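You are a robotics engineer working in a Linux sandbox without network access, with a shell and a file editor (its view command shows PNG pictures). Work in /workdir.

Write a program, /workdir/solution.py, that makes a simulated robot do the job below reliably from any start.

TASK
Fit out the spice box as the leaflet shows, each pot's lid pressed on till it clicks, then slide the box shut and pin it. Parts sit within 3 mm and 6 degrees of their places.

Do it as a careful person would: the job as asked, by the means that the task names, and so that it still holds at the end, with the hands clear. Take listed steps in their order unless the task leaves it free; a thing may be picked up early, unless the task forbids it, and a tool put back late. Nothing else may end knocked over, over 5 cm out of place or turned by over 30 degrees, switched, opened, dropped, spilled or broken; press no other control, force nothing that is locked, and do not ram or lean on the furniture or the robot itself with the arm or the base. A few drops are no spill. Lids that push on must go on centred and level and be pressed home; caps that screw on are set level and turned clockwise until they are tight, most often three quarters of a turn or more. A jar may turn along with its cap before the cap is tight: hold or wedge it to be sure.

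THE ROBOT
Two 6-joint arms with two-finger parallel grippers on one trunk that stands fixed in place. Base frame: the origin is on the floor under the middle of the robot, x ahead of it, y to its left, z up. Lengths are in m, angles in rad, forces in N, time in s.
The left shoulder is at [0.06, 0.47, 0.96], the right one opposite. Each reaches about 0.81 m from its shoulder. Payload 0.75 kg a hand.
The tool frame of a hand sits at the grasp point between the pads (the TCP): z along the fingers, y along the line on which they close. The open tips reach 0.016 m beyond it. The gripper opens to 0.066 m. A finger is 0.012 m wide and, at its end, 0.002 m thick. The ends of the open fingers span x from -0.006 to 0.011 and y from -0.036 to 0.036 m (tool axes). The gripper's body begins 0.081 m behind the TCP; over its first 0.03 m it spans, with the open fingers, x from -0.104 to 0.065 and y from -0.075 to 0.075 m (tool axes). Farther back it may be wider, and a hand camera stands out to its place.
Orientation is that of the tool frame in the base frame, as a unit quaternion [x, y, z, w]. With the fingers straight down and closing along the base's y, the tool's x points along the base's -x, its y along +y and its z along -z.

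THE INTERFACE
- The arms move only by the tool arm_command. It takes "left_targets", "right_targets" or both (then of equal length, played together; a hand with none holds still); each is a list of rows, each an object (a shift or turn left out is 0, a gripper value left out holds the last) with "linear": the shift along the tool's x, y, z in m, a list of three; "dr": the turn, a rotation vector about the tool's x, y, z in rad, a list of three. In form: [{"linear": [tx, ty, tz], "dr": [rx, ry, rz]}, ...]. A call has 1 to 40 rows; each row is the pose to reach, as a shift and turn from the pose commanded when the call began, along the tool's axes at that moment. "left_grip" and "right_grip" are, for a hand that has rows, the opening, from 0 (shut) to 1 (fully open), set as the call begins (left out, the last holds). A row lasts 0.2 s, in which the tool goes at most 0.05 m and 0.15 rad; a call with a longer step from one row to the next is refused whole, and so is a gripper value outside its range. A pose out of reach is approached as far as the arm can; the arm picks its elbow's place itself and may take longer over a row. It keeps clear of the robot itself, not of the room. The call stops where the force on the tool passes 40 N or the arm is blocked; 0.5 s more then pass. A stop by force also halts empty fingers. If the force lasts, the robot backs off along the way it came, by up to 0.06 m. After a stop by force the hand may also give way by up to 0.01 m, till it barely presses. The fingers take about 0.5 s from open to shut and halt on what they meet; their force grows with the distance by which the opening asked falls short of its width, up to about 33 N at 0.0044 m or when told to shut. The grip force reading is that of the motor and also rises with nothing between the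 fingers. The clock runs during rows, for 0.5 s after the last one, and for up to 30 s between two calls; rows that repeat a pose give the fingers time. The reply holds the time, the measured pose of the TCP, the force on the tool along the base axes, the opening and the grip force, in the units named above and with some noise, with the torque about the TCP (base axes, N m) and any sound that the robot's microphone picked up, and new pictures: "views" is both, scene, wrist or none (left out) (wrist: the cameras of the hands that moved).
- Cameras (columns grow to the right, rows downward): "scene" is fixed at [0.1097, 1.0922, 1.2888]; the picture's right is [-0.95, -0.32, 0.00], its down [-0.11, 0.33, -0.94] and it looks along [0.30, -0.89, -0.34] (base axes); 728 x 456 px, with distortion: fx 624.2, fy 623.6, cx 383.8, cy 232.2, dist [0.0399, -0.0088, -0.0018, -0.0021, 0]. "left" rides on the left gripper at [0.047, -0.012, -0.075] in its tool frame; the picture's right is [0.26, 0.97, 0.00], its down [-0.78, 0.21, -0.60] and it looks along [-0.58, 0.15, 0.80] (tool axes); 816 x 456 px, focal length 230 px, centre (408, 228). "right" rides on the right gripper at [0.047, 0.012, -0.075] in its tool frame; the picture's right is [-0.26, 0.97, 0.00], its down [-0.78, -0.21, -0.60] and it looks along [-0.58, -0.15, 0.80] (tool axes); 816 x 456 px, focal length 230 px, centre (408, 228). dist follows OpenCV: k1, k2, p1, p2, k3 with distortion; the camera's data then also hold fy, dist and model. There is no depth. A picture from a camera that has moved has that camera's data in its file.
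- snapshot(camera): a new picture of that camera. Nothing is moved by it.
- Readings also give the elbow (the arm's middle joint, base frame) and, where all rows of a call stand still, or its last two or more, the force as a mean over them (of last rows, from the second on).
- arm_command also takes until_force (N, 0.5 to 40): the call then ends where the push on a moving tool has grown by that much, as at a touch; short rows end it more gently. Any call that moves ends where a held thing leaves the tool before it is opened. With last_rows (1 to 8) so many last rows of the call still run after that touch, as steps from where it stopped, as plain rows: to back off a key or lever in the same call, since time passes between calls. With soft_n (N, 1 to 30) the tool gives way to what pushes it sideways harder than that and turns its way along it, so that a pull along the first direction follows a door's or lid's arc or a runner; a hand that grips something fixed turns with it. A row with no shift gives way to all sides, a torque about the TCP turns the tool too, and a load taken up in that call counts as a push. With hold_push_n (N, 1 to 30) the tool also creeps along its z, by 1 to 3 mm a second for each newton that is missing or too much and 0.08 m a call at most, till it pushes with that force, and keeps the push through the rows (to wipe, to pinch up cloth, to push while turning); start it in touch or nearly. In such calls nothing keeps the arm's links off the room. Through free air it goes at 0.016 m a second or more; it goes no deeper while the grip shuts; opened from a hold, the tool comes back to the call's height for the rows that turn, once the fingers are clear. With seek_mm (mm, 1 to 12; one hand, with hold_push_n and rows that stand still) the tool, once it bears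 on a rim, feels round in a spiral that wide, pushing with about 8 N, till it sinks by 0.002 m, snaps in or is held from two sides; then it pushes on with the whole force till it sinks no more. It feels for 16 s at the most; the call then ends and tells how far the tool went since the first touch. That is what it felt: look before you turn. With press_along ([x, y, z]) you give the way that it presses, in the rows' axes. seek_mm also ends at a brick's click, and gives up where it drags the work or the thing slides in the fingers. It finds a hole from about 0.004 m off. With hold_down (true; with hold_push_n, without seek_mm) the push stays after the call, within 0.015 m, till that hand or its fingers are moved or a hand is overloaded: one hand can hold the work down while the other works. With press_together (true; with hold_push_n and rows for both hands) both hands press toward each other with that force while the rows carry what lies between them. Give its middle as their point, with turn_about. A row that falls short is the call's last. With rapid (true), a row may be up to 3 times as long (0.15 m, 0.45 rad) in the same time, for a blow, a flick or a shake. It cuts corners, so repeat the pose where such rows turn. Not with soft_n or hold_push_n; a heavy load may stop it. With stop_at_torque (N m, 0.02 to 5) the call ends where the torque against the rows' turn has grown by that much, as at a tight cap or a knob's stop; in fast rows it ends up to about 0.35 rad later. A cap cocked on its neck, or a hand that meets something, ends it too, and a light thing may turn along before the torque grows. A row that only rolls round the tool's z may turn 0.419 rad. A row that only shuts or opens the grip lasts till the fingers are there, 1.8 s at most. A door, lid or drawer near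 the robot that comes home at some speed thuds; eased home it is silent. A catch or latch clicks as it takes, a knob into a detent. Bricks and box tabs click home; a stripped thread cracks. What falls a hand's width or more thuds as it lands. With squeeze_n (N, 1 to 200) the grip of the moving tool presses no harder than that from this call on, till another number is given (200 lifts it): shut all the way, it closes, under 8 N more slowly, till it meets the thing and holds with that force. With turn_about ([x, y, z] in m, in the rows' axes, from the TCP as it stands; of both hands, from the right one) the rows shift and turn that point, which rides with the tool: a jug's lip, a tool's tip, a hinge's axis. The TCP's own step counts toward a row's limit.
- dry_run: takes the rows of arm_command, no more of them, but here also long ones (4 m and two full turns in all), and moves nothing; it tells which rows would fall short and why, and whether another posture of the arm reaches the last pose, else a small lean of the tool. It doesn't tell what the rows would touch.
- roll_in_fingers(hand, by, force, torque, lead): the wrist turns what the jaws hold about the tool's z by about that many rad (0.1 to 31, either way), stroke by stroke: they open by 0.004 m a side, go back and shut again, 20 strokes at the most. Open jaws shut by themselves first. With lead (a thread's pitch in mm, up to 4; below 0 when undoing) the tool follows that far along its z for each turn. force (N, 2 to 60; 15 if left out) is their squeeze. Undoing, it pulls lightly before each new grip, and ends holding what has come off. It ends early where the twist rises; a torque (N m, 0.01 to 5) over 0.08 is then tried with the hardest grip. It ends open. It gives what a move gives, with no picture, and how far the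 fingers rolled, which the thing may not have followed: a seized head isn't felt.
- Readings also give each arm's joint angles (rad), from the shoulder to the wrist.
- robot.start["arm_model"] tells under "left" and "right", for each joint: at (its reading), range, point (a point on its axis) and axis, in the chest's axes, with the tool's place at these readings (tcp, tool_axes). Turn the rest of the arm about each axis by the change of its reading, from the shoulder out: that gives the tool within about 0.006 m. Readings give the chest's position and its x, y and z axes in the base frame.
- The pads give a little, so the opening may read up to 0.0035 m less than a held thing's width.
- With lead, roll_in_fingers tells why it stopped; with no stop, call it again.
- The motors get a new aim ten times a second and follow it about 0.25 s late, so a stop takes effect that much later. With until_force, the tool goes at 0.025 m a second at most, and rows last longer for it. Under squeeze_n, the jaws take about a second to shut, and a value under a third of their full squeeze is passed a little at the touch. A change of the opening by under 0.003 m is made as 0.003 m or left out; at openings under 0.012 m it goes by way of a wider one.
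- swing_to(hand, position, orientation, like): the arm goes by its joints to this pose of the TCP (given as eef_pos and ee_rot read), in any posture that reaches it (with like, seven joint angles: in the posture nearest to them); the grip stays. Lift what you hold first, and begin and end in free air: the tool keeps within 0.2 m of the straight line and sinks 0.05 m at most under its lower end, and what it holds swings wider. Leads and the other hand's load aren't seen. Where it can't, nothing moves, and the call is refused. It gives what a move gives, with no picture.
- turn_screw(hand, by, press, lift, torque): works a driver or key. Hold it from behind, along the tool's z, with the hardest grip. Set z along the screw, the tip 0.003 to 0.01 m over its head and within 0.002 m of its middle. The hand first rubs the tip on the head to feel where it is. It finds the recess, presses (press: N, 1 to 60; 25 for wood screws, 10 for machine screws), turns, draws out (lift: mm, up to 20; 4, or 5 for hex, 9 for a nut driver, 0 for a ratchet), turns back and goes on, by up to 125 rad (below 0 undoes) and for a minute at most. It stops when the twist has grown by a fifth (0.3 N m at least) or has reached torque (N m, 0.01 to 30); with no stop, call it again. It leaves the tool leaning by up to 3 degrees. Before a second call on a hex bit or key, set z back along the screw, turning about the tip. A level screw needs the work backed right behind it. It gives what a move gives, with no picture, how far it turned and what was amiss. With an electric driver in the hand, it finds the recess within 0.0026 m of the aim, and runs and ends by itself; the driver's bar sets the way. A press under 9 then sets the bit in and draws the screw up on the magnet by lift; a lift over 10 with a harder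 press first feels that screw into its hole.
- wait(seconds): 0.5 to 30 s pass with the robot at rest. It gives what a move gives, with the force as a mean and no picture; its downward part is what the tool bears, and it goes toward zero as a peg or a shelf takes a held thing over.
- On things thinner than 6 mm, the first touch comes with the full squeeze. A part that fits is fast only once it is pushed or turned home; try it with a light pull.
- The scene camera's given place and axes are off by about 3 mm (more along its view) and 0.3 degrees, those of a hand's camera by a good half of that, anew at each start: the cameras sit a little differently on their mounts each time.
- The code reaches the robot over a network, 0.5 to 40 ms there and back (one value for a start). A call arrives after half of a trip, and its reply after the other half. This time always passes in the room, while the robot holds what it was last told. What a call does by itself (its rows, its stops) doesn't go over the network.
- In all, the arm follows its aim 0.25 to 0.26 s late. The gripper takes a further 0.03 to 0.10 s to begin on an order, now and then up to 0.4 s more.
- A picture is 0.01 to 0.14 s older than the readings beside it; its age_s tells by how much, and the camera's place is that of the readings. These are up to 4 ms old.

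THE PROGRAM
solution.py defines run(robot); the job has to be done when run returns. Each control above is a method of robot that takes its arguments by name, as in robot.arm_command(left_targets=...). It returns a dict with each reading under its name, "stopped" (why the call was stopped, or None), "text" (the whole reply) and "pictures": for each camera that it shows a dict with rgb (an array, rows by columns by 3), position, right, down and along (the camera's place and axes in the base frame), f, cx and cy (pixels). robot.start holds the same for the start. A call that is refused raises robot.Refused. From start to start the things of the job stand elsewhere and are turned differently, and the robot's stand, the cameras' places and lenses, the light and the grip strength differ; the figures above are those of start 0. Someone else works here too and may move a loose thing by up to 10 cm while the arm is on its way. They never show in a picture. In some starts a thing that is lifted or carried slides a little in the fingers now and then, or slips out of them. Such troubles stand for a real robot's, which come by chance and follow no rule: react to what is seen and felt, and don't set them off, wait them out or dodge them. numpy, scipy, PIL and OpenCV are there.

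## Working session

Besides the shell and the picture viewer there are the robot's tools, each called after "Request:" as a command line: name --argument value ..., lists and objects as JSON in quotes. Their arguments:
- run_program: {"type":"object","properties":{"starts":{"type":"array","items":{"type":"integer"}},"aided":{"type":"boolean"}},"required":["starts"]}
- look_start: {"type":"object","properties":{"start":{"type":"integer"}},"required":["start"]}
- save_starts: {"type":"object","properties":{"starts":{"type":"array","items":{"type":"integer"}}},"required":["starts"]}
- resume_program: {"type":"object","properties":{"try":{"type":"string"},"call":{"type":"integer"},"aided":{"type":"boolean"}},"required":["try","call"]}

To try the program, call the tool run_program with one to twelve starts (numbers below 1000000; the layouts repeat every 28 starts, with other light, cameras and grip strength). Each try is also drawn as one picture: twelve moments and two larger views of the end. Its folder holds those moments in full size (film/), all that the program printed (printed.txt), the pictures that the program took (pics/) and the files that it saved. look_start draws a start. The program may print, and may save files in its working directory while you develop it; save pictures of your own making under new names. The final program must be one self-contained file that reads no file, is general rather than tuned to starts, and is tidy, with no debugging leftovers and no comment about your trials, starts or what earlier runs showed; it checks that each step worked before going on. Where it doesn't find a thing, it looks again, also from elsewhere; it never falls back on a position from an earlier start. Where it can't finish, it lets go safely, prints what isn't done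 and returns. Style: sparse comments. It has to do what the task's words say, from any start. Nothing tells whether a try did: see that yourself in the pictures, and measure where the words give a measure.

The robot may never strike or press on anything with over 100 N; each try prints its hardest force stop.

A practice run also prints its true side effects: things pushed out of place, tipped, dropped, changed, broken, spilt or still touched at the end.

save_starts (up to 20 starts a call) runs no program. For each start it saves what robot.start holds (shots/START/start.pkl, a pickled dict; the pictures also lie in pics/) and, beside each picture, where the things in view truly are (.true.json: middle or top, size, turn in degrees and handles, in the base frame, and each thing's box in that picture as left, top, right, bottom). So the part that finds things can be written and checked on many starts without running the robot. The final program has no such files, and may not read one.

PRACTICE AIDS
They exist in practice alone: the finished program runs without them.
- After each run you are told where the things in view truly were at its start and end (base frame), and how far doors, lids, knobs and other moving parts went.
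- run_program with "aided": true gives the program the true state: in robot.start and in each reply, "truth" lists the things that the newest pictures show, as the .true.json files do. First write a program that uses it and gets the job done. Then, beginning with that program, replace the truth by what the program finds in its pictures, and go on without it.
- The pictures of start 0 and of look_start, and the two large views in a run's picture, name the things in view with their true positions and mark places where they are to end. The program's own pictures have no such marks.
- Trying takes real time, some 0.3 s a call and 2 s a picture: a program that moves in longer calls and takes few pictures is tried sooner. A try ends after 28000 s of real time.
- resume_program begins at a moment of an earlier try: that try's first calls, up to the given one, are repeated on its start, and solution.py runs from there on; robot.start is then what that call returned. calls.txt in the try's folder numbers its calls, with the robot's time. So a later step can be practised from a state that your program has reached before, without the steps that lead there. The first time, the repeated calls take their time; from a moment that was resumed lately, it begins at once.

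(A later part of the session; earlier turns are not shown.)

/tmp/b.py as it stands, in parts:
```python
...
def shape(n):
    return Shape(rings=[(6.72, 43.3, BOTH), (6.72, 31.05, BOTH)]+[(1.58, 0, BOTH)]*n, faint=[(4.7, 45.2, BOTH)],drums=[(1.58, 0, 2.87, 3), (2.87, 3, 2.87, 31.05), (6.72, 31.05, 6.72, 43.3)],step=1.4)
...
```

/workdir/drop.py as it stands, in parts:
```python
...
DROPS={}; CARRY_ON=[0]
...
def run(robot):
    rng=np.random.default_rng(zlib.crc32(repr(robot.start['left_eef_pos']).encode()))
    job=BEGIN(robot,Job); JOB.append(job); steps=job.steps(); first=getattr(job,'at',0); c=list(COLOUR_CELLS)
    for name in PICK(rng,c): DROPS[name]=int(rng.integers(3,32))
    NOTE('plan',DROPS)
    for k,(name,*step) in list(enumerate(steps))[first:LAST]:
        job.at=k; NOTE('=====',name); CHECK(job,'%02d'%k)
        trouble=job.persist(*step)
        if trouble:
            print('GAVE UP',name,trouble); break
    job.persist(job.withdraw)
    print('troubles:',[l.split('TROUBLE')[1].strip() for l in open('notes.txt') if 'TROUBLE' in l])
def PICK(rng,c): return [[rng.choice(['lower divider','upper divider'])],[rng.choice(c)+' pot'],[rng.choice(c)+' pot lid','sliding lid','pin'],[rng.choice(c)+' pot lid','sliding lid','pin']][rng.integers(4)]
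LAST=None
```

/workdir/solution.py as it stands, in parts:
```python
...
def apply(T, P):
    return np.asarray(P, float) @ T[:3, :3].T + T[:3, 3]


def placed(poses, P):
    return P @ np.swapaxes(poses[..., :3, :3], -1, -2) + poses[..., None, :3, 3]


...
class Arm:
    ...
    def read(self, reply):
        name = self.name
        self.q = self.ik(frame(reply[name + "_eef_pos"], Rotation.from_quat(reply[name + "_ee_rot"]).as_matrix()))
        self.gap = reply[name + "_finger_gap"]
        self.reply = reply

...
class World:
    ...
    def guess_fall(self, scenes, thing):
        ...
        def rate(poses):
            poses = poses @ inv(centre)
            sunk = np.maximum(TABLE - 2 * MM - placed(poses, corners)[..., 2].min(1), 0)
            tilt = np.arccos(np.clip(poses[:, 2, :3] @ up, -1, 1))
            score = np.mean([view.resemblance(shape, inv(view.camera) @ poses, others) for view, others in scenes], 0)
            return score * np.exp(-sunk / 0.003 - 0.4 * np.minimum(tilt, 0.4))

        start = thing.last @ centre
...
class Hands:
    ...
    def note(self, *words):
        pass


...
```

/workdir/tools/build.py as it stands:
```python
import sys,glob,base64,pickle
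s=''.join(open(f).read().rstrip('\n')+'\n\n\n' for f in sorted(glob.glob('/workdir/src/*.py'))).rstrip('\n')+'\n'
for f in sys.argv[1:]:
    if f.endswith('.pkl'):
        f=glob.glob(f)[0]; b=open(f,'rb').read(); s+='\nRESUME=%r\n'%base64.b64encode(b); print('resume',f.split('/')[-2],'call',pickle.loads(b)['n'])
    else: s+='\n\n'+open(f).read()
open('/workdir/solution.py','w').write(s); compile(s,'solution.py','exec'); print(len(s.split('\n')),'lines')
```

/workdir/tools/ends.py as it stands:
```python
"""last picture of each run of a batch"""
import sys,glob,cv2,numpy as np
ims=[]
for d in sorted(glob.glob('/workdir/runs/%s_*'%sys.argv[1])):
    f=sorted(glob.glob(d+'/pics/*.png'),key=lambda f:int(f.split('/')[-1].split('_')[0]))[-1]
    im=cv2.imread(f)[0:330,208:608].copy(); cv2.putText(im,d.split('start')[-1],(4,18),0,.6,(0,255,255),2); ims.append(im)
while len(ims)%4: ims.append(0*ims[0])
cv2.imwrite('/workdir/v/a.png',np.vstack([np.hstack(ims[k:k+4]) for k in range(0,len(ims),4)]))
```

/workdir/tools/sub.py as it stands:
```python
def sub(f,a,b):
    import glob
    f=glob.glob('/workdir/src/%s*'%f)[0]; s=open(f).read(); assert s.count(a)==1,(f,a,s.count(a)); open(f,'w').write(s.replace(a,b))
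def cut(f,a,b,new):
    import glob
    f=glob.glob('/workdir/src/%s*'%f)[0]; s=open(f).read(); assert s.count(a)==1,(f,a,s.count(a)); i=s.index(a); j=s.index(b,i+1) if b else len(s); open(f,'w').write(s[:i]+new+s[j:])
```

Request:
run_program --starts '[21,22,23,24,25,26,27,8]' --aided true

```text
start 21: the program ran to its end; ended at 717 s after 386 calls; force stops 0; side effects: none; picture: runs/031_start21/film.png
truly, at the start (base frame, m): spice box middle [0.494, -0.131, 0.774], turned -134.0 degrees; slotted divider middle [0.535, -0.35, 0.765], turned -90.0 degrees; slotted divider middle [0.575, -0.35, 0.765], turned -90.0 degrees; red spice pot middle [0.625, 0.134, 0.756], turned 178.0 degrees; yellow spice pot middle [0.362, 0.087, 0.756], turned 139.0 degrees; green spice pot middle [0.344, -0.105, 0.756], turned 159.0 degrees; blue spice pot middle [0.58, 0.234, 0.756], turned 26.0 degrees; sliding lid middle [0.409, -0.458, 0.749], turned 53.0 degrees; locking pin middle [0.672, -0.525, 0.747], turned -151.0 degrees; red pot lid middle [0.336, 0.254, 0.751], turned -157.0 degrees; yellow pot lid middle [0.543, 0.042, 0.751], turned -162.0 degrees; green pot lid middle [0.481, 0.122, 0.751], turned 3.0 degrees; blue pot lid middle [0.427, 0.254, 0.751], turned -2.0 degrees
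truly, at the end (base frame, m): spice box middle [0.402, -0.269, 0.774], turned 105.0 degrees; slotted divider middle [0.402, -0.272, 0.765], turned -76.0 degrees; slotted divider middle [0.402, -0.272, 0.765], turned -166.0 degrees; red spice pot middle [0.377, -0.313, 0.762], turned 41.0 degrees; yellow spice pot middle [0.361, -0.247, 0.762], turned 166.0 degrees; green spice pot middle [0.444, -0.296, 0.762], turned 165.0 degrees; blue spice pot middle [0.428, -0.229, 0.762], turned -55.0 degrees; sliding lid middle [0.409, -0.458, 0.749], turned 53.0 degrees; locking pin middle [0.672, -0.525, 0.747], turned -151.0 degrees; red pot lid middle [0.336, 0.254, 0.751], turned -157.0 degrees; yellow pot lid middle [0.542, 0.04, 0.751], turned -164.0 degrees; green pot lid middle [0.482, 0.122, 0.751], turned 2.0 degrees; blue pot lid middle [0.427, 0.254, 0.751], turned -2.0 degrees
troubles: ['simulated slip of the red pot', 'simulated slip of the yellow pot', 'simulated slip of the green pot', 'simulated slip of the blue pot']

start 22: the program ran to its end; ended at 769 s after 376 calls; force stops 0; side effects: none; picture: runs/031_start22/film.png
truly, at the start (base frame, m): spice box middle [0.429, -0.158, 0.774], turned -13.0 degrees; slotted divider middle [0.535, -0.35, 0.765], turned -90.0 degrees; slotted divider middle [0.575, -0.35, 0.765], turned -90.0 degrees; red spice pot middle [0.488, 0.151, 0.756], turned 3.0 degrees; yellow spice pot middle [0.376, 0.264, 0.756], turned 7.0 degrees; green spice pot middle [0.38, 0.184, 0.756], turned 18.0 degrees; blue spice pot middle [0.385, -0.011, 0.756], turned 78.0 degrees; sliding lid middle [0.407, -0.351, 0.749], turned -91.0 degrees; locking pin middle [0.489, -0.514, 0.747], turned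 79.0 degrees; red pot lid middle [0.577, 0.136, 0.751], turned 32.0 degrees; yellow pot lid middle [0.568, -0.194, 0.751], turned 55.0 degrees; green pot lid middle [0.619, -0.109, 0.751], turned -179.0 degrees; blue pot lid middle [0.516, 0.293, 0.751], turned 65.0 degrees; leaflet middle [0.768, -0.067, 0.873], turned -86.0 degrees
truly, at the end (base frame, m): spice box middle [0.398, -0.178, 0.774], turned -105.0 degrees; slotted divider middle [0.398, -0.176, 0.765], turned -105.0 degrees; slotted divider middle [0.398, -0.176, 0.765], turned 165.0 degrees; red spice pot middle [0.44, -0.152, 0.762], turned 5.0 degrees; yellow spice pot middle [0.423, -0.215, 0.762], turned -78.0 degrees; green spice pot middle [0.376, -0.138, 0.762], turned 9.0 degrees; blue spice pot middle [0.357, -0.201, 0.762], turned -133.0 degrees; sliding lid middle [0.407, -0.351, 0.749], turned -91.0 degrees; locking pin middle [0.489, -0.514, 0.747], turned 79.0 degrees; red pot lid middle [0.577, 0.136, 0.751], turned 32.0 degrees; yellow pot lid middle [0.568, -0.194, 0.751], turned 55.0 degrees; green pot lid middle [0.619, -0.109, 0.751], turned -179.0 degrees; blue pot lid middle [0.516, 0.293, 0.751], turned 65.0 degrees
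troubles: ['simulated slip of the red pot', 'simulated slip of the yellow pot', 'simulated slip of the green pot', 'simulated slip of the blue pot']

start 23: the program ran to its end; ended at 752 s after 378 calls; force stops 0; side effects: none; picture: runs/031_start23/film.png
truly, at the start (base frame, m): spice box middle [0.414, -0.106, 0.774], turned 169.0 degrees; slotted divider middle [0.535, -0.35, 0.765], turned -90.0 degrees; slotted divider middle [0.575, -0.35, 0.765], turned -90.0 degrees; red spice pot middle [0.578, -0.072, 0.756], turned -40.0 degrees; yellow spice pot middle [0.418, 0.241, 0.756], turned 154.0 degrees; green spice pot middle [0.423, 0.072, 0.756], turned 34.0 degrees; blue spice pot middle [0.317, 0.058, 0.756], turned -169.0 degrees; sliding lid middle [0.407, -0.442, 0.749], turned -111.0 degrees; locking pin middle [0.521, -0.503, 0.747], turned 74.0 degrees; red pot lid middle [0.684, 0.174, 0.751], turned 170.0 degrees; yellow pot lid middle [0.449, -0.293, 0.751], turned 4.0 degrees; green pot lid middle [0.543, 0.086, 0.751], turned 156.0 degrees; blue pot lid middle [0.53, 0.172, 0.751], turned 98.0 degrees
truly, at the end (base frame, m): spice box middle [0.413, -0.198, 0.774], turned 119.0 degrees; slotted divider middle [0.414, -0.2, 0.765], turned -61.0 degrees; slotted divider middle [0.414, -0.201, 0.765], turned -151.0 degrees; red spice pot middle [0.401, -0.246, 0.762], turned 126.0 degrees; yellow spice pot middle [0.368, -0.188, 0.762], turned 113.0 degrees; green spice pot middle [0.46, -0.213, 0.762], turned -89.0 degrees; blue spice pot middle [0.427, -0.155, 0.762], turned 142.0 degrees; sliding lid middle [0.407, -0.442, 0.749], turned -111.0 degrees; locking pin middle [0.521, -0.503, 0.747],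 turned 74.0 degrees; red pot lid middle [0.684, 0.174, 0.751], turned 170.0 degrees; yellow pot lid middle [0.469, -0.341, 0.751], turned 4.0 degrees; green pot lid middle [0.543, 0.086, 0.751], turned 156.0 degrees; blue pot lid middle [0.53, 0.172, 0.751], turned 98.0 degrees
troubles: ['simulated slip of the red pot', 'simulated slip of the yellow pot', 'simulated slip of the green pot', 'simulated slip of the blue pot']

start 24: the program ran to its end; ended at 755 s after 409 calls; force stops 0; side effects: none; picture: runs/031_start24/film.png
truly, at the start (base frame, m): spice box middle [0.464, 0.007, 0.774], turned -2.0 degrees; slotted divider middle [0.535, -0.2, 0.765], turned -90.0 degrees; slotted divider middle [0.575, -0.2, 0.765], turned -90.0 degrees; red spice pot middle [0.335, -0.019, 0.756], turned 61.0 degrees; yellow spice pot middle [0.548, 0.452, 0.756], turned -15.0 degrees; green spice pot middle [0.42, 0.348, 0.756], turned -180.0 degrees; blue spice pot middle [0.592, 0.086, 0.756], turned -15.0 degrees; sliding lid middle [0.413, -0.333, 0.749], turned -20.0 degrees; locking pin middle [0.445, -0.138, 0.747], turned -114.0 degrees; red pot lid middle [0.353, 0.2, 0.751], turned -20.0 degrees; yellow pot lid middle [0.458, 0.162, 0.751], turned -138.0 degrees; green pot lid middle [0.66, 0.336, 0.751], turned -173.0 degrees; blue pot lid middle [0.474, 0.275, 0.751], turned 4.0 degrees; leaflet middle [0.755, -0.086, 0.873], turned -95.0 degrees
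truly, at the end (base frame, m): spice box middle [0.381, -0.297, 0.774], turned 90.0 degrees; slotted divider middle [0.381, -0.3, 0.765], turned -90.0 degrees; slotted divider middle [0.381, -0.3, 0.765], turned -180.0 degrees; red spice pot middle [0.345, -0.334, 0.762], turned -103.0 degrees; yellow spice pot middle [0.345, -0.267, 0.762], turned -47.0 degrees; green spice pot middle [0.416, -0.332, 0.762], turned -125.0 degrees; blue spice pot middle [0.413, -0.266, 0.762], turned -107.0 degrees; sliding lid middle [0.603, -0.388, 0.749], turned 180.0 degrees; locking pin middle [0.445, -0.138, 0.747], turned -114.0 degrees; red pot lid middle [0.353, 0.2, 0.751], turned -20.0 degrees; yellow pot lid middle [0.458, 0.162, 0.751], turned -138.0 degrees; green pot lid middle [0.66, 0.336, 0.751], turned -173.0 degrees; blue pot lid middle [0.474, 0.275, 0.751], turned 4.0 degrees
troubles: ['simulated slip of the red pot', 'simulated slip of the yellow pot', 'simulated slip of the green pot', 'simulated slip of the blue pot']

start 25: the program ran to its end; ended at 1124 s after 408 calls; force stops 0; side effects: none; picture: runs/031_start25/film.png
truly, at the start (base frame, m): spice box middle [0.517, -0.145, 0.774], turned -128.0 degrees; slotted divider middle [0.535, -0.35, 0.765], turned -90.0 degrees; slotted divider middle [0.575, -0.35, 0.765], turned -90.0 degrees; red spice pot middle [0.368, 0.043, 0.756], turned 97.0 degrees; yellow spice pot middle [0.363, 0.162, 0.756], turned 44.0 degrees; green spice pot middle [0.405, 0.277, 0.756], turned -117.0 degrees; blue spice pot middle [0.35, -0.071, 0.756], turned 6.0 degrees; sliding lid middle [0.432, -0.343, 0.749], turned -85.0 degrees; locking pin middle [0.497, -0.55, 0.747], turned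 25.0 degrees; red pot lid middle [0.445, 0.014, 0.751], turned 67.0 degrees; yellow pot lid middle [0.574, 0.111, 0.751], turned -175.0 degrees; green pot lid middle [0.585, 0.301, 0.751], turned 90.0 degrees; blue pot lid middle [0.663, 0.195, 0.751], turned 133.0 degrees
truly, at the end (base frame, m): spice box middle [0.489, -0.143, 0.774], turned -120.0 degrees; slotted divider middle [0.49, -0.141, 0.765], turned -120.0 degrees; slotted divider middle [0.49, -0.141, 0.765], turned 150.0 degrees; red spice pot middle [0.482, -0.099, 0.771], turned 149.0 degrees; yellow spice pot middle [0.363, 0.162, 0.756], turned 44.0 degrees; green spice pot middle [0.405, 0.277, 0.756], turned -117.0 degrees; blue spice pot middle [0.35, -0.071, 0.756], turned 6.0 degrees; sliding lid middle [0.432, -0.343, 0.749], turned -85.0 degrees; locking pin middle [0.497, -0.55, 0.747], turned 25.0 degrees; red pot lid middle [0.445, 0.014, 0.751], turned 67.0 degrees; yellow pot lid middle [0.574, 0.111, 0.751], turned -175.0 degrees; green pot lid middle [0.585, 0.301, 0.751], turned 90.0 degrees; blue pot lid middle [0.663, 0.195, 0.751], turned 133.0 degrees
GAVE UP set in the red pot the red pot could not be taken
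troubles: ['simulated slip of the red pot', 'the red pot is out of sight', 'the red pot is out of sight', 'the red pot is out of sight', 'the red pot is out of sight', 'the red pot is out of sight', 'the red pot is out of sight', 'the red pot could not be taken']

start 26: the program ran to its end; ended at 1386 s after 604 calls; force stops 0; side effects: none; picture: runs/031_start26/film.png
truly, at the start (base frame, m): spice box middle [0.566, -0.133, 0.774], turned 114.0 degrees; slotted divider middle [0.585, -0.35, 0.765], turned -90.0 degrees; slotted divider middle [0.625, -0.35, 0.765], turned -90.0 degrees; red spice pot middle [0.524, 0.056, 0.756], turned 102.0 degrees; yellow spice pot middle [0.549, 0.211, 0.756], turned 172.0 degrees; green spice pot middle [0.419, -0.214, 0.756], turned 142.0 degrees; blue spice pot middle [0.401, -0.131, 0.756], turned 0.0 degrees; sliding lid middle [0.442, -0.425, 0.749], turned 79.0 degrees; locking pin middle [0.729, -0.417, 0.747], turned -46.0 degrees; red pot lid middle [0.42, 0.111, 0.751], turned 100.0 degrees; yellow pot lid middle [0.454, 0.222, 0.751], turned 105.0 degrees; green pot lid middle [0.615, 0.073, 0.751], turned 49.0 degrees; blue pot lid middle [0.599, 0.291, 0.751], turned -160.0 degrees
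truly, at the end (base frame, m): spice box middle [0.465, -0.378, 0.774], turned 91.0 degrees; slotted divider middle [0.465, -0.38, 0.765], turned -89.0 degrees; slotted divider middle [0.465, -0.38, 0.765], turned -179.0 degrees; red spice pot middle [0.429, -0.415, 0.762], turned -76.0 degrees; yellow spice pot middle [0.431, -0.348, 0.762], turned -125.0 degrees; green spice pot middle [0.499, -0.413, 0.762], turned 154.0 degrees; blue spice pot middle [0.38, -0.153, 0.765], turned -106.0 degrees; sliding lid middle [0.451, -0.54, 0.749], turned 0.0 degrees; locking pin middle [0.729, -0.417, 0.747], turned -46.0 degrees; red pot lid middle [0.42, 0.111, 0.751], turned 100.0 degrees; yellow pot lid middle [0.454, 0.222, 0.751], turned 105.0 degrees; green pot lid middle [0.615, 0.073, 0.751], turned 49.0 degrees; blue pot lid middle [0.599, 0.291, 0.751], turned -160.0 degrees
GAVE UP set in the blue pot the blue pot is out of sight
troubles: ['the right arm was stopped: stopped in row 7 (right hand): the held thing left the tool; the commanded pose is now the measured one', 'simulated slip of the red pot', 'simulated slip of the yellow pot', 'simulated slip of the blue pot', 'the blue pot is out of sight', 'the blue pot is out of sight', 'the blue pot is out of sight', 'the blue pot is out of sight', 'the blue pot is out of sight', 'the blue pot is out of sight', 'the blue pot is out of sight']

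start 27: the program ran to its end; ended at 720 s after 396 calls; force stops 0; side effects: none; picture: runs/031_start27/film.png
truly, at the start (base frame, m): spice box middle [0.439, -0.044, 0.774], turned -168.0 degrees; slotted divider middle [0.585, -0.3, 0.765], turned -90.0 degrees; slotted divider middle [0.625, -0.3, 0.765], turned -90.0 degrees; red spice pot middle [0.657, -0.144, 0.756], turned 101.0 degrees; yellow spice pot middle [0.49, 0.166, 0.756], turned 123.0 degrees; green spice pot middle [0.628, -0.063, 0.756], turned 152.0 degrees; blue spice pot middle [0.401, 0.086, 0.756], turned 19.0 degrees; sliding lid middle [0.461, -0.382, 0.749], turned 4.0 degrees; locking pin middle [0.51, -0.177, 0.747], turned -5.0 degrees; red pot lid middle [0.436, 0.372, 0.751], turned -180.0 degrees; yellow pot lid middle [0.579, 0.055, 0.751], turned 160.0 degrees; green pot lid middle [0.717, 0.222, 0.751], turned 20.0 degrees; blue pot lid middle [0.647, 0.344, 0.751], turned -132.0 degrees
truly, at the end (base frame, m): spice box middle [0.423, -0.343, 0.774], turned 89.0 degrees; slotted divider middle [0.422, -0.346, 0.765], turned -91.0 degrees; slotted divider middle [0.422, -0.346, 0.765], turned 179.0 degrees; red spice pot middle [0.387, -0.378, 0.762], turned -40.0 degrees; yellow spice pot middle [0.39, -0.31, 0.762], turned -132.0 degrees; green spice pot middle [0.457, -0.378, 0.762], turned 100.0 degrees; blue spice pot middle [0.456, -0.312, 0.762], turned -164.0 degrees; sliding lid middle [0.604, -0.489, 0.749], turned 179.0 degrees; locking pin middle [0.51, -0.177, 0.747], turned -5.0 degrees; red pot lid middle [0.436, 0.372, 0.751], turned -180.0 degrees; yellow pot lid middle [0.579, 0.055, 0.751], turned 160.0 degrees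; green pot lid middle [0.717, 0.222, 0.751], turned 20.0 degrees
troubles: ['simulated slip of the red pot', 'simulated slip of the yellow pot', 'simulated slip of the green pot', 'simulated slip of the blue pot']

start 8: the program ran to its end; ended at 744 s after 383 calls; force stops 0; side effects: none; picture: runs/031_start8/film.png
truly, at the start (base frame, m): spice box middle [0.443, -0.126, 0.774], turned 152.0 degrees; slotted divider middle [0.535, -0.35, 0.765], turned -90.0 degrees; slotted divider middle [0.575, -0.35, 0.765], turned -90.0 degrees; red spice pot middle [0.387, 0.287, 0.756], turned 175.0 degrees; yellow spice pot middle [0.611, 0.106, 0.756], turned 112.0 degrees; green spice pot middle [0.482, 0.16, 0.756], turned 17.0 degrees; blue spice pot middle [0.37, 0.042, 0.756], turned -81.0 degrees; sliding lid middle [0.423, -0.33, 0.749], turned 81.0 degrees; locking pin middle [0.508, -0.528, 0.747], turned 83.0 degrees; red pot lid middle [0.596, 0.269, 0.751], turned -63.0 degrees; yellow pot lid middle [0.475, 0.037, 0.751], turned 1.0 degrees; green pot lid middle [0.604, -0.209, 0.751], turned -136.0 degrees; blue pot lid middle [0.509, 0.291, 0.751], turned 36.0 degrees
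truly, at the end (base frame, m): spice box middle [0.401, -0.108, 0.774], turned -105.0 degrees; slotted divider middle [0.402, -0.106, 0.765], turned -105.0 degrees; slotted divider middle [0.402, -0.106, 0.765], turned 165.0 degrees; red spice pot middle [0.444, -0.083, 0.762], turned 162.0 degrees; yellow spice pot middle [0.427, -0.146, 0.762], turned 43.0 degrees; green spice pot middle [0.377, -0.063, 0.762], turned -97.0 degrees; blue spice pot middle [0.36, -0.13, 0.762], turned 7.0 degrees; sliding lid middle [0.423, -0.33, 0.749], turned 81.0 degrees; locking pin middle [0.508, -0.528, 0.747], turned 83.0 degrees; red pot lid middle [0.596, 0.269, 0.751], turned -63.0 degrees; yellow pot lid middle [0.475, 0.037, 0.751], turned 1.0 degrees; green pot lid middle [0.604, -0.209, 0.751], turned -136.0 degrees; blue pot lid middle [0.509, 0.291, 0.751], turned 36.0 degrees
troubles: ['simulated slip of the red pot', 'simulated slip of the yellow pot', 'simulated slip of the green pot', 'simulated slip of the blue pot']
```

```bash
cd /workdir; export OMP_NUM_THREADS=1 OPENBLAS_NUM_THREADS=1; python3 - <<'E'
exec(open('/workdir/tools/sub.py').read())
sub('40','''            return score * np.exp(-sunk / 0.003 - 0.4 * np.minimum(tilt, 0.4))
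''','''            for twin in (t for t in self.things if t.known and t.kind == thing.kind):
                score *= np.linalg.norm(placed(poses, shape.middle[None])[:, 0] - apply(twin.pose, twin.shape.middle), axis=1) > 0.012
            return score * np.exp(-sunk / 0.003 - 0.4 * np.minimum(tilt, 0.4))
''')
s=open('/workdir/tools/build.py').read()
s=s.replace("for f in sys.argv[1:]:","""if len(sys.argv)==1:
    import re
    s=s.replace('\\n    def note(self, *words):\\n        pass\\n','')
    s=''.join(l for l in s.splitlines(True) if not re.match(r'\\s*(self\\.note\\(|if hasattr\\(self, "(note|spy)"\\))',l))
for f in sys.argv[1:]:""")
open('/workdir/tools/build.py','w').write(s)
s=open('/workdir/drop.py').read()
s=s.replace("    for name in PICK(rng,c): DROPS","    aided='truth' in robot.start\n    for name in PICK(rng,c)*aided: DROPS").replace('[first:LAST]','[first:LAST if aided else None]')
open('/workdir/drop.py','w').write(s)
E
python3 tools/build.py; grep -n "note\|spy\|hasattr\|print(" solution.py; python3 -m pyflakes solution.py 2>&1 | head; awk 'length>140' solution.py | wc -l; wc solution.py
```

```text
2013 lines
1163:def footprint(P, step=0.012):
1542:        inside = world.on_table(placed(bases, footprint(thing.points(rest), 0.02)))
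1548:        own = footprint(np.vstack([thing.points(rest), apply(rest, extra)]))
2010:            print(f"Gave up: {trouble}. Not done: {', '.join(name for name, *_ in steps[k:])}.")
python3.13: No module named pyflakes
7
  2012  13049 102512 solution.py
```

Request:
run_program --starts '[175,176,177,178,179,181,182,183,184,185]'

```text
start 175: the program ran to its end; ended at 1472 s after 901 calls; force stops 3, the hardest at 41 N; side effects: none; picture: runs/032_start175/film.png
truly, at the start (base frame, m): spice box middle [0.399, -0.178, 0.774], turned 178.0 degrees; slotted divider middle [0.535, -0.35, 0.765], turned -90.0 degrees; slotted divider middle [0.575, -0.35, 0.765], turned -90.0 degrees; red spice pot middle [0.493, -0.027, 0.756], turned -109.0 degrees; yellow spice pot middle [0.397, 0.246, 0.756], turned 19.0 degrees; green spice pot middle [0.585, 0.016, 0.756], turned -133.0 degrees; blue spice pot middle [0.339, -0.027, 0.756], turned 149.0 degrees; sliding lid middle [0.431, -0.481, 0.749], turned 87.0 degrees; locking pin middle [0.522, -0.163, 0.747], turned -4.0 degrees; red pot lid middle [0.593, 0.157, 0.751], turned -105.0 degrees; yellow pot lid middle [0.58, -0.088, 0.751], turned -108.0 degrees; green pot lid middle [0.387, 0.062, 0.751], turned -64.0 degrees; blue pot lid middle [0.529, 0.252, 0.751], turned -64.0 degrees; leaflet middle [0.774, -0.083, 0.873], turned -89.0 degrees
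truly, at the end (base frame, m): spice box middle [0.381, -0.276, 0.774], turned 93.0 degrees; sliding lid middle [0.38, -0.273, 0.806], turned 93.0 degrees; locking pin middle [0.377, -0.209, 0.807], turned 32.0 degrees; blue pot lid middle [0.411, -0.244, 0.783], turned -106.0 degrees

start 176: the program ran to its end; ended at 1161 s after 686 calls; force stops 0; side effects: none; picture: runs/032_start176/film.png
truly, at the start (base frame, m): spice box middle [0.443, -0.126, 0.774], turned 152.0 degrees; slotted divider middle [0.535, -0.35, 0.765], turned -90.0 degrees; slotted divider middle [0.575, -0.35, 0.765], turned -90.0 degrees; red spice pot middle [0.387, 0.287, 0.756], turned 175.0 degrees; yellow spice pot middle [0.611, 0.105, 0.756], turned 112.0 degrees; green spice pot middle [0.482, 0.16, 0.756], turned 17.0 degrees; blue spice pot middle [0.37, 0.042, 0.756], turned -81.0 degrees; sliding lid middle [0.423, -0.33, 0.749], turned 81.0 degrees; locking pin middle [0.508, -0.528, 0.747], turned 83.0 degrees; red pot lid middle [0.596, 0.269, 0.751], turned -63.0 degrees; yellow pot lid middle [0.475, 0.037, 0.751], turned 1.0 degrees; green pot lid middle [0.604, -0.209, 0.751], turned -136.0 degrees; blue pot lid middle [0.509, 0.291, 0.751], turned 36.0 degrees; leaflet middle [0.764, -0.116, 0.873], turned -88.0 degrees
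truly, at the end (base frame, m): spice box middle [0.4, -0.103, 0.774], turned -104.0 degrees; slotted divider middle [0.401, -0.101, 0.765], turned 166.0 degrees; sliding lid middle [0.399, -0.105, 0.806], turned -104.0 degrees; locking pin middle [0.384, -0.167, 0.807], turned 101.0 degrees; red pot lid middle [0.44, -0.077, 0.783], turned 177.0 degrees; blue pot lid middle [0.362, -0.124, 0.783], turned -70.0 degrees

start 177: the program ran to its end; ended at 1237 s after 745 calls; force stops 0; side effects: none; picture: runs/032_start177/film.png
truly, at the start (base frame, m): spice box middle [0.457, -0.226, 0.774], turned 103.0 degrees; slotted divider middle [0.585, -0.35, 0.765], turned -90.0 degrees; slotted divider middle [0.625, -0.35, 0.765], turned -90.0 degrees; red spice pot middle [0.46, 0.032, 0.756], turned 39.0 degrees; yellow spice pot middle [0.73, 0.17, 0.756], turned 107.0 degrees; green spice pot middle [0.573, 0.027, 0.756], turned -109.0 degrees; blue spice pot middle [0.431, -0.058, 0.756], turned -113.0 degrees; sliding lid middle [0.463, -0.468, 0.749], turned -68.0 degrees; locking pin middle [0.633, -0.248, 0.747], turned -52.0 degrees; red pot lid middle [0.485, 0.287, 0.751], turned -152.0 degrees; yellow pot lid middle [0.631, -0.089, 0.751], turned 38.0 degrees; green pot lid middle [0.564, 0.108, 0.751], turned -13.0 degrees; blue pot lid middle [0.433, 0.198, 0.751], turned -96.0 degrees
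truly, at the end (base frame, m): spice box middle [0.429, -0.275, 0.774], turned 93.0 degrees; sliding lid middle [0.428, -0.272, 0.806], turned 93.0 degrees; locking pin middle [0.424, -0.209, 0.807], turned 92.0 degrees; blue pot lid middle [0.46, -0.244, 0.783], turned -45.0 degrees

start 178: the program ran to its end; ended at 1270 s after 746 calls; force stops 0; side effects: none; picture: runs/032_start178/film.png
truly, at the start (base frame, m): spice box middle [0.434, -0.096, 0.774], turned -112.0 degrees; slotted divider middle [0.535, -0.3, 0.765], turned -90.0 degrees; slotted divider middle [0.575, -0.3, 0.765], turned -90.0 degrees; red spice pot middle [0.58, -0.09, 0.756], turned -97.0 degrees; yellow spice pot middle [0.61, 0.104, 0.756], turned 177.0 degrees; green spice pot middle [0.611, 0.334, 0.756], turned 35.0 degrees; blue spice pot middle [0.393, 0.065, 0.756], turned 29.0 degrees; sliding lid middle [0.421, -0.318, 0.749], turned 104.0 degrees; locking pin middle [0.512, -0.498, 0.747], turned 36.0 degrees; red pot lid middle [0.352, 0.213, 0.751], turned -18.0 degrees; yellow pot lid middle [0.479, 0.103, 0.751], turned 47.0 degrees; green pot lid middle [0.362, 0.373, 0.751], turned 91.0 degrees; blue pot lid middle [0.576, 0.241, 0.751], turned 45.0 degrees
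truly, at the end (base frame, m): spice box middle [0.398, -0.293, 0.774], turned 92.0 degrees; sliding lid middle [0.398, -0.29, 0.806], turned 92.0 degrees; locking pin middle [0.395, -0.226, 0.807], turned 74.0 degrees; blue pot lid middle [0.428, -0.262, 0.783], turned -73.0 degrees

start 179: the program ran to its end; ended at 1219 s after 694 calls; force stops 0; side effects: none; picture: runs/032_start179/film.png
truly, at the start (base frame, m): spice box middle [0.556, -0.144, 0.774], turned 32.0 degrees; slotted divider middle [0.585, -0.35, 0.765], turned -90.0 degrees; slotted divider middle [0.625, -0.35, 0.765], turned -90.0 degrees; red spice pot middle [0.489, 0.026, 0.756], turned -144.0 degrees; yellow spice pot middle [0.454, 0.216, 0.756], turned 6.0 degrees; green spice pot middle [0.541, 0.279, 0.756], turned -69.0 degrees; blue spice pot middle [0.444, 0.123, 0.756], turned 44.0 degrees; sliding lid middle [0.462, -0.422, 0.749], turned 136.0 degrees; locking pin middle [0.444, -0.278, 0.747], turned 81.0 degrees; red pot lid middle [0.419, 0.299, 0.751], turned -88.0 degrees; yellow pot lid middle [0.58, 0.106, 0.751], turned 34.0 degrees; green pot lid middle [0.6, 0.026, 0.751], turned -83.0 degrees; blue pot lid middle [0.379, 0.224, 0.751], turned 15.0 degrees
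truly, at the end (base frame, m): spice box middle [0.45, -0.122, 0.774], turned -105.0 degrees; slotted divider middle [0.45, -0.119, 0.765], turned 165.0 degrees; sliding lid middle [0.449, -0.124, 0.806], turned -105.0 degrees; locking pin middle [0.432, -0.186, 0.807], turned 75.0 degrees; yellow pot lid middle [0.473, -0.158, 0.783], turned -12.0 degrees; blue pot lid middle [0.411, -0.142, 0.783], turned 0.0 degrees

start 181: the program ran to its end; ended at 1131 s after 656 calls; force stops 0; side effects: none; picture: runs/032_start181/film.png
truly, at the start (base frame, m): spice box middle [0.463, -0.116, 0.774], turned -91.0 degrees; slotted divider middle [0.535, -0.35, 0.765], turned -90.0 degrees; slotted divider middle [0.575, -0.35, 0.765], turned -90.0 degrees; red spice pot middle [0.605, -0.099, 0.756], turned 27.0 degrees; yellow spice pot middle [0.582, 0.063, 0.756], turned 1.0 degrees; green spice pot middle [0.392, 0.318, 0.756], turned 141.0 degrees; blue spice pot middle [0.491, 0.259, 0.756], turned 83.0 degrees; sliding lid middle [0.406, -0.393, 0.749], turned 2.0 degrees; locking pin middle [0.369, -0.262, 0.747], turned -171.0 degrees; red pot lid middle [0.483, 0.034, 0.751], turned -29.0 degrees; yellow pot lid middle [0.345, -0.151, 0.751], turned -167.0 degrees; green pot lid middle [0.529, 0.166, 0.751], turned 79.0 degrees; blue pot lid middle [0.389, 0.157, 0.751], turned -14.0 degrees
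truly, at the end (base frame, m): spice box middle [0.417, -0.396, 0.774], turned 91.0 degrees; sliding lid middle [0.417, -0.393, 0.806], turned 91.0 degrees; locking pin middle [0.416, -0.329, 0.807], turned 62.0 degrees; blue pot lid middle [0.448, -0.367, 0.783], turned 152.0 degrees

start 182: the program ran to its end; ended at 1262 s after 724 calls; force stops 0; side effects: none; picture: runs/032_start182/film.png
truly, at the start (base frame, m): spice box middle [0.495, -0.107, 0.774], turned 143.0 degrees; slotted divider middle [0.535, -0.3, 0.765], turned -90.0 degrees; slotted divider middle [0.575, -0.3, 0.765], turned -90.0 degrees; red spice pot middle [0.414, 0.206, 0.756], turned 101.0 degrees; yellow spice pot middle [0.332, 0.236, 0.756], turned -149.0 degrees; green spice pot middle [0.646, 0.203, 0.756], turned 11.0 degrees; blue spice pot middle [0.378, 0.075, 0.756], turned 78.0 degrees; sliding lid middle [0.42, -0.417, 0.749], turned -62.0 degrees; locking pin middle [0.412, -0.252, 0.747], turned -9.0 degrees; red pot lid middle [0.52, 0.364, 0.751], turned -80.0 degrees; yellow pot lid middle [0.549, 0.043, 0.751], turned -81.0 degrees; green pot lid middle [0.426, 0.289, 0.751], turned 71.0 degrees; blue pot lid middle [0.549, 0.268, 0.751], turned -58.0 degrees
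truly, at the end (base frame, m): spice box middle [0.4, -0.105, 0.774], turned -107.0 degrees; slotted divider middle [0.4, -0.102, 0.765], turned 163.0 degrees; sliding lid middle [0.398, -0.108, 0.806], turned -107.0 degrees; locking pin middle [0.38, -0.169, 0.807], turned 93.0 degrees; red pot lid middle [0.44, -0.081, 0.783], turned 180.0 degrees; blue pot lid middle [0.362, -0.123, 0.783], turned -165.0 degrees

start 183: the program ran to its end; ended at 1178 s after 662 calls; force stops 0; side effects: none; picture: runs/032_start183/film.png
truly, at the start (base frame, m): spice box middle [0.456, -0.117, 0.774], turned -59.0 degrees; slotted divider middle [0.585, -0.3, 0.765], turned -90.0 degrees; slotted divider middle [0.625, -0.3, 0.765], turned -90.0 degrees; red spice pot middle [0.527, 0.07, 0.756], turned -147.0 degrees; yellow spice pot middle [0.68, 0.198, 0.756], turned -41.0 degrees; green spice pot middle [0.591, 0.265, 0.756], turned 16.0 degrees; blue spice pot middle [0.628, -0.08, 0.756], turned 101.0 degrees; sliding lid middle [0.453, -0.397, 0.749], turned -51.0 degrees; locking pin middle [0.488, -0.261, 0.747], turned -164.0 degrees; red pot lid middle [0.411, 0.254, 0.751], turned 164.0 degrees; yellow pot lid middle [0.61, 0.083, 0.751], turned -17.0 degrees; green pot lid middle [0.426, 0.107, 0.751], turned -161.0 degrees; blue pot lid middle [0.645, 0.358, 0.751], turned 159.0 degrees
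truly, at the end (base frame, m): spice box middle [0.433, -0.383, 0.774], turned 90.0 degrees; sliding lid middle [0.433, -0.38, 0.806], turned 90.0 degrees; locking pin middle [0.432, -0.316, 0.807], turned 57.0 degrees; blue pot lid middle [0.464, -0.353, 0.783], turned 69.0 degrees

start 184: the program ran to its end; ended at 1218 s after 735 calls; force stops 0; side effects: none; picture: runs/032_start184/film.png
truly, at the start (base frame, m): spice box middle [0.448, -0.147, 0.774], turned 19.0 degrees; slotted divider middle [0.585, -0.3, 0.765], turned -90.0 degrees; slotted divider middle [0.625, -0.3, 0.765], turned -90.0 degrees; red spice pot middle [0.598, -0.084, 0.756], turned 18.0 degrees; yellow spice pot middle [0.601, 0.109, 0.756], turned -30.0 degrees; green spice pot middle [0.503, 0.37, 0.756], turned 50.0 degrees; blue spice pot middle [0.473, 0.12, 0.756], turned -81.0 degrees; sliding lid middle [0.445, -0.344, 0.749], turned -178.0 degrees; locking pin middle [0.501, -0.437, 0.747], turned 135.0 degrees; red pot lid middle [0.436, 0.033, 0.751], turned -164.0 degrees; yellow pot lid middle [0.527, 0.221, 0.751], turned -79.0 degrees; green pot lid middle [0.523, 0.004, 0.751], turned 90.0 degrees; blue pot lid middle [0.606, 0.34, 0.751], turned 141.0 degrees
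truly, at the end (base frame, m): spice box middle [0.449, -0.276, 0.774], turned 105.0 degrees; sliding lid middle [0.448, -0.273, 0.806], turned 105.0 degrees; locking pin middle [0.432, -0.211, 0.807], turned 73.0 degrees; blue pot lid middle [0.473, -0.239, 0.783], turned 126.0 degrees

start 185: the program ran to its end; ended at 1195 s after 701 calls; force stops 0; side effects: none; picture: runs/032_start185/film.png
truly, at the start (base frame, m): spice box middle [0.539, -0.064, 0.774], turned 16.0 degrees; slotted divider middle [0.535, -0.3, 0.765], turned -90.0 degrees; slotted divider middle [0.575, -0.3, 0.765], turned -90.0 degrees; red spice pot middle [0.348, -0.187, 0.756], turned -143.0 degrees; yellow spice pot middle [0.637, 0.212, 0.756], turned 50.0 degrees; green spice pot middle [0.479, 0.108, 0.756], turned 161.0 degrees; blue spice pot middle [0.392, 0.048, 0.756], turned -7.0 degrees; sliding lid middle [0.42, -0.443, 0.749], turned 179.0 degrees; locking pin middle [0.622, -0.391, 0.747], turned 65.0 degrees; red pot lid middle [0.522, 0.309, 0.751], turned -113.0 degrees; yellow pot lid middle [0.497, 0.213, 0.751], turned 48.0 degrees; green pot lid middle [0.429, 0.33, 0.751], turned 1.0 degrees; blue pot lid middle [0.401, 0.249, 0.751], turned 21.0 degrees
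truly, at the end (base frame, m): spice box middle [0.453, -0.128, 0.774], turned 135.0 degrees; slotted divider middle [0.455, -0.13, 0.765], turned 135.0 degrees; slotted divider middle [0.455, -0.13, 0.765], turned -135.0 degrees; sliding lid middle [0.45, -0.126, 0.806], turned 135.0 degrees; red pot lid middle [0.455, -0.175, 0.783], turned -131.0 degrees; yellow pot lid middle [0.41, -0.129, 0.783], turned 50.0 degrees; green pot lid middle [0.5, -0.13, 0.783], turned -134.0 degrees; blue pot lid middle [0.454, -0.086, 0.783], turned -94.0 degrees
```

```bash
cd /workdir && export OMP_NUM_THREADS=1 OPENBLAS_NUM_THREADS=1 && wc -l solution.py && ls runs | tail -15 && python3 tools/ends.py 032 && cat runs/032_start175/printed.txt | tail -20; grep -n -i "stop" runs/032_start175/calls.txt | head -40
```

```text
2012 solution.py
031_start24
031_start25
031_start26
031_start27
031_start8
032_start175
032_start176
032_start177
032_start178
032_start179
032_start181
032_start182
032_start183
032_start184
032_start185
```

View /workdir/v/a.png

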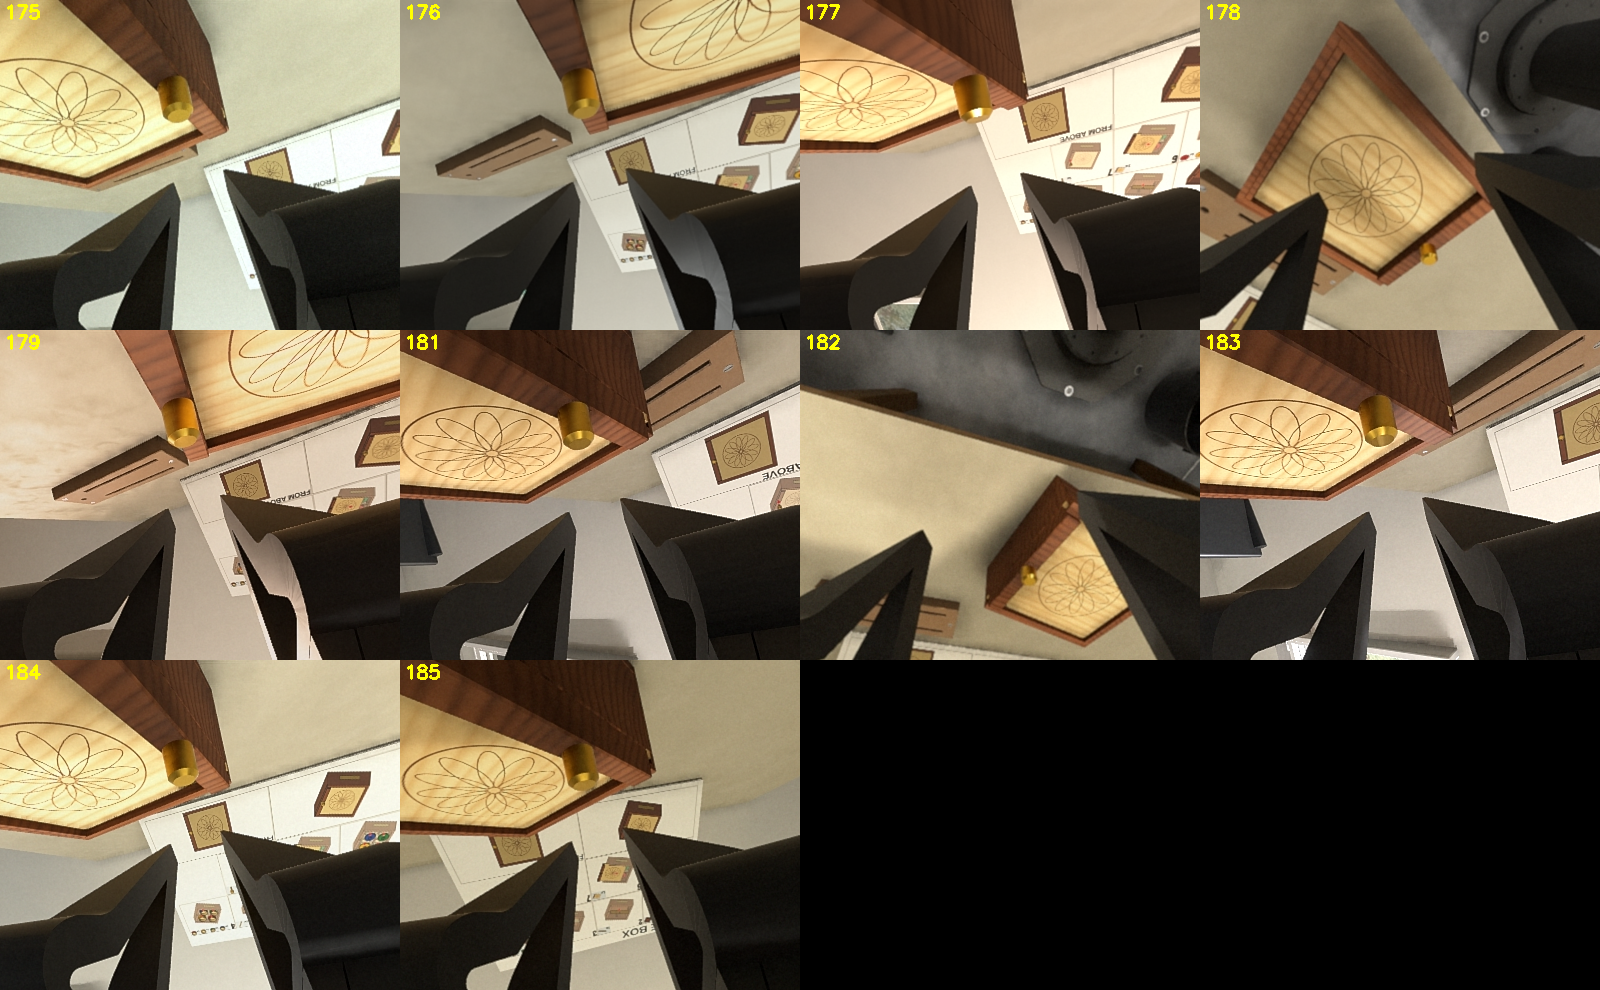

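```bash
cd /workdir && ls runs/032_start175 runs/032_start175/film; head -c 1500 runs/032_start175/calls.txt; echo; wc runs/032_start175/printed.txt; cat runs/032_start175/printed.txt | head
```

```text
runs/032_start175:
calls.txt
film
film.png
pics
printed.txt
solution.py

runs/032_start175/film:
00_0s.png
01_39s.png
02_87s.png
03_149s.png
04_238s.png
05_337s.png
06_518s.png
07_713s.png
08_881s.png
09_1029s.png
10_1267s.png
11_1472s.png
1 0.8 s swing_to
2 5.5 s arm_command
3 6.2 s swing_to
4 8.0 s arm_command
5 9.5 s arm_command
6 11.3 s arm_command
7 13.0 s arm_command
8 14.9 s arm_command
9 19.3 s arm_command
10 22.2 s arm_command
11 23.7 s arm_command
12 27.1 s arm_command
13 30.0 s arm_command
14 31.5 s arm_command
15 33.9 s arm_command
16 37.9 s arm_command
17 39.4 s arm_command
18 41.5 s arm_command
19 44.0 s arm_command
20 45.5 s arm_command
21 47.8 s arm_command
22 50.5 s arm_command
23 52.0 s arm_command
24 54.1 s arm_command
25 57.2 s arm_command
26 62.4 s arm_command
27 63.9 s arm_command
28 65.7 s arm_command
29 67.4 s arm_command
30 69.3 s arm_command
31 72.0 s arm_command
32 74.0 s arm_command
33 75.5 s arm_command
34 77.8 s arm_command
35 80.0 s arm_command
36 81.6 s arm_command
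37 83.7 s arm_command
38 87.4 s arm_command
39 89.0 s arm_command
40 90.9 s arm_command
41 92.8 s arm_command
42 94.4 s arm_command
43 96.4 s arm_command
44 98.9 s arm_command
45 100.4 s arm_command
46 102.5 s arm_command
47 115.4 s arm_command
48 120.4 s arm_command
49 121.1 s arm_command
50 131.0 s arm_command
51 134.3 s arm_command
52 135.0 s arm_command
53 140.7 s arm_command
54 141.4 s arm_command
55 144.0 s arm_command
56 144.7 s arm_command
57 147.1 s arm_command
58 148.0 s arm_command
59 149.0 s arm_command
60 150.7 s arm_command
61 152.0 s arm_command
62 152.8 s arm_command
63 157.7 s arm_command
64 158.4 s arm_command
65 159.9 s arm_command
66 160.9 s arm_command
67 161.8 s arm_command
68 162.7 s arm_command

0 0 0 runs/032_start175/printed.txt
```

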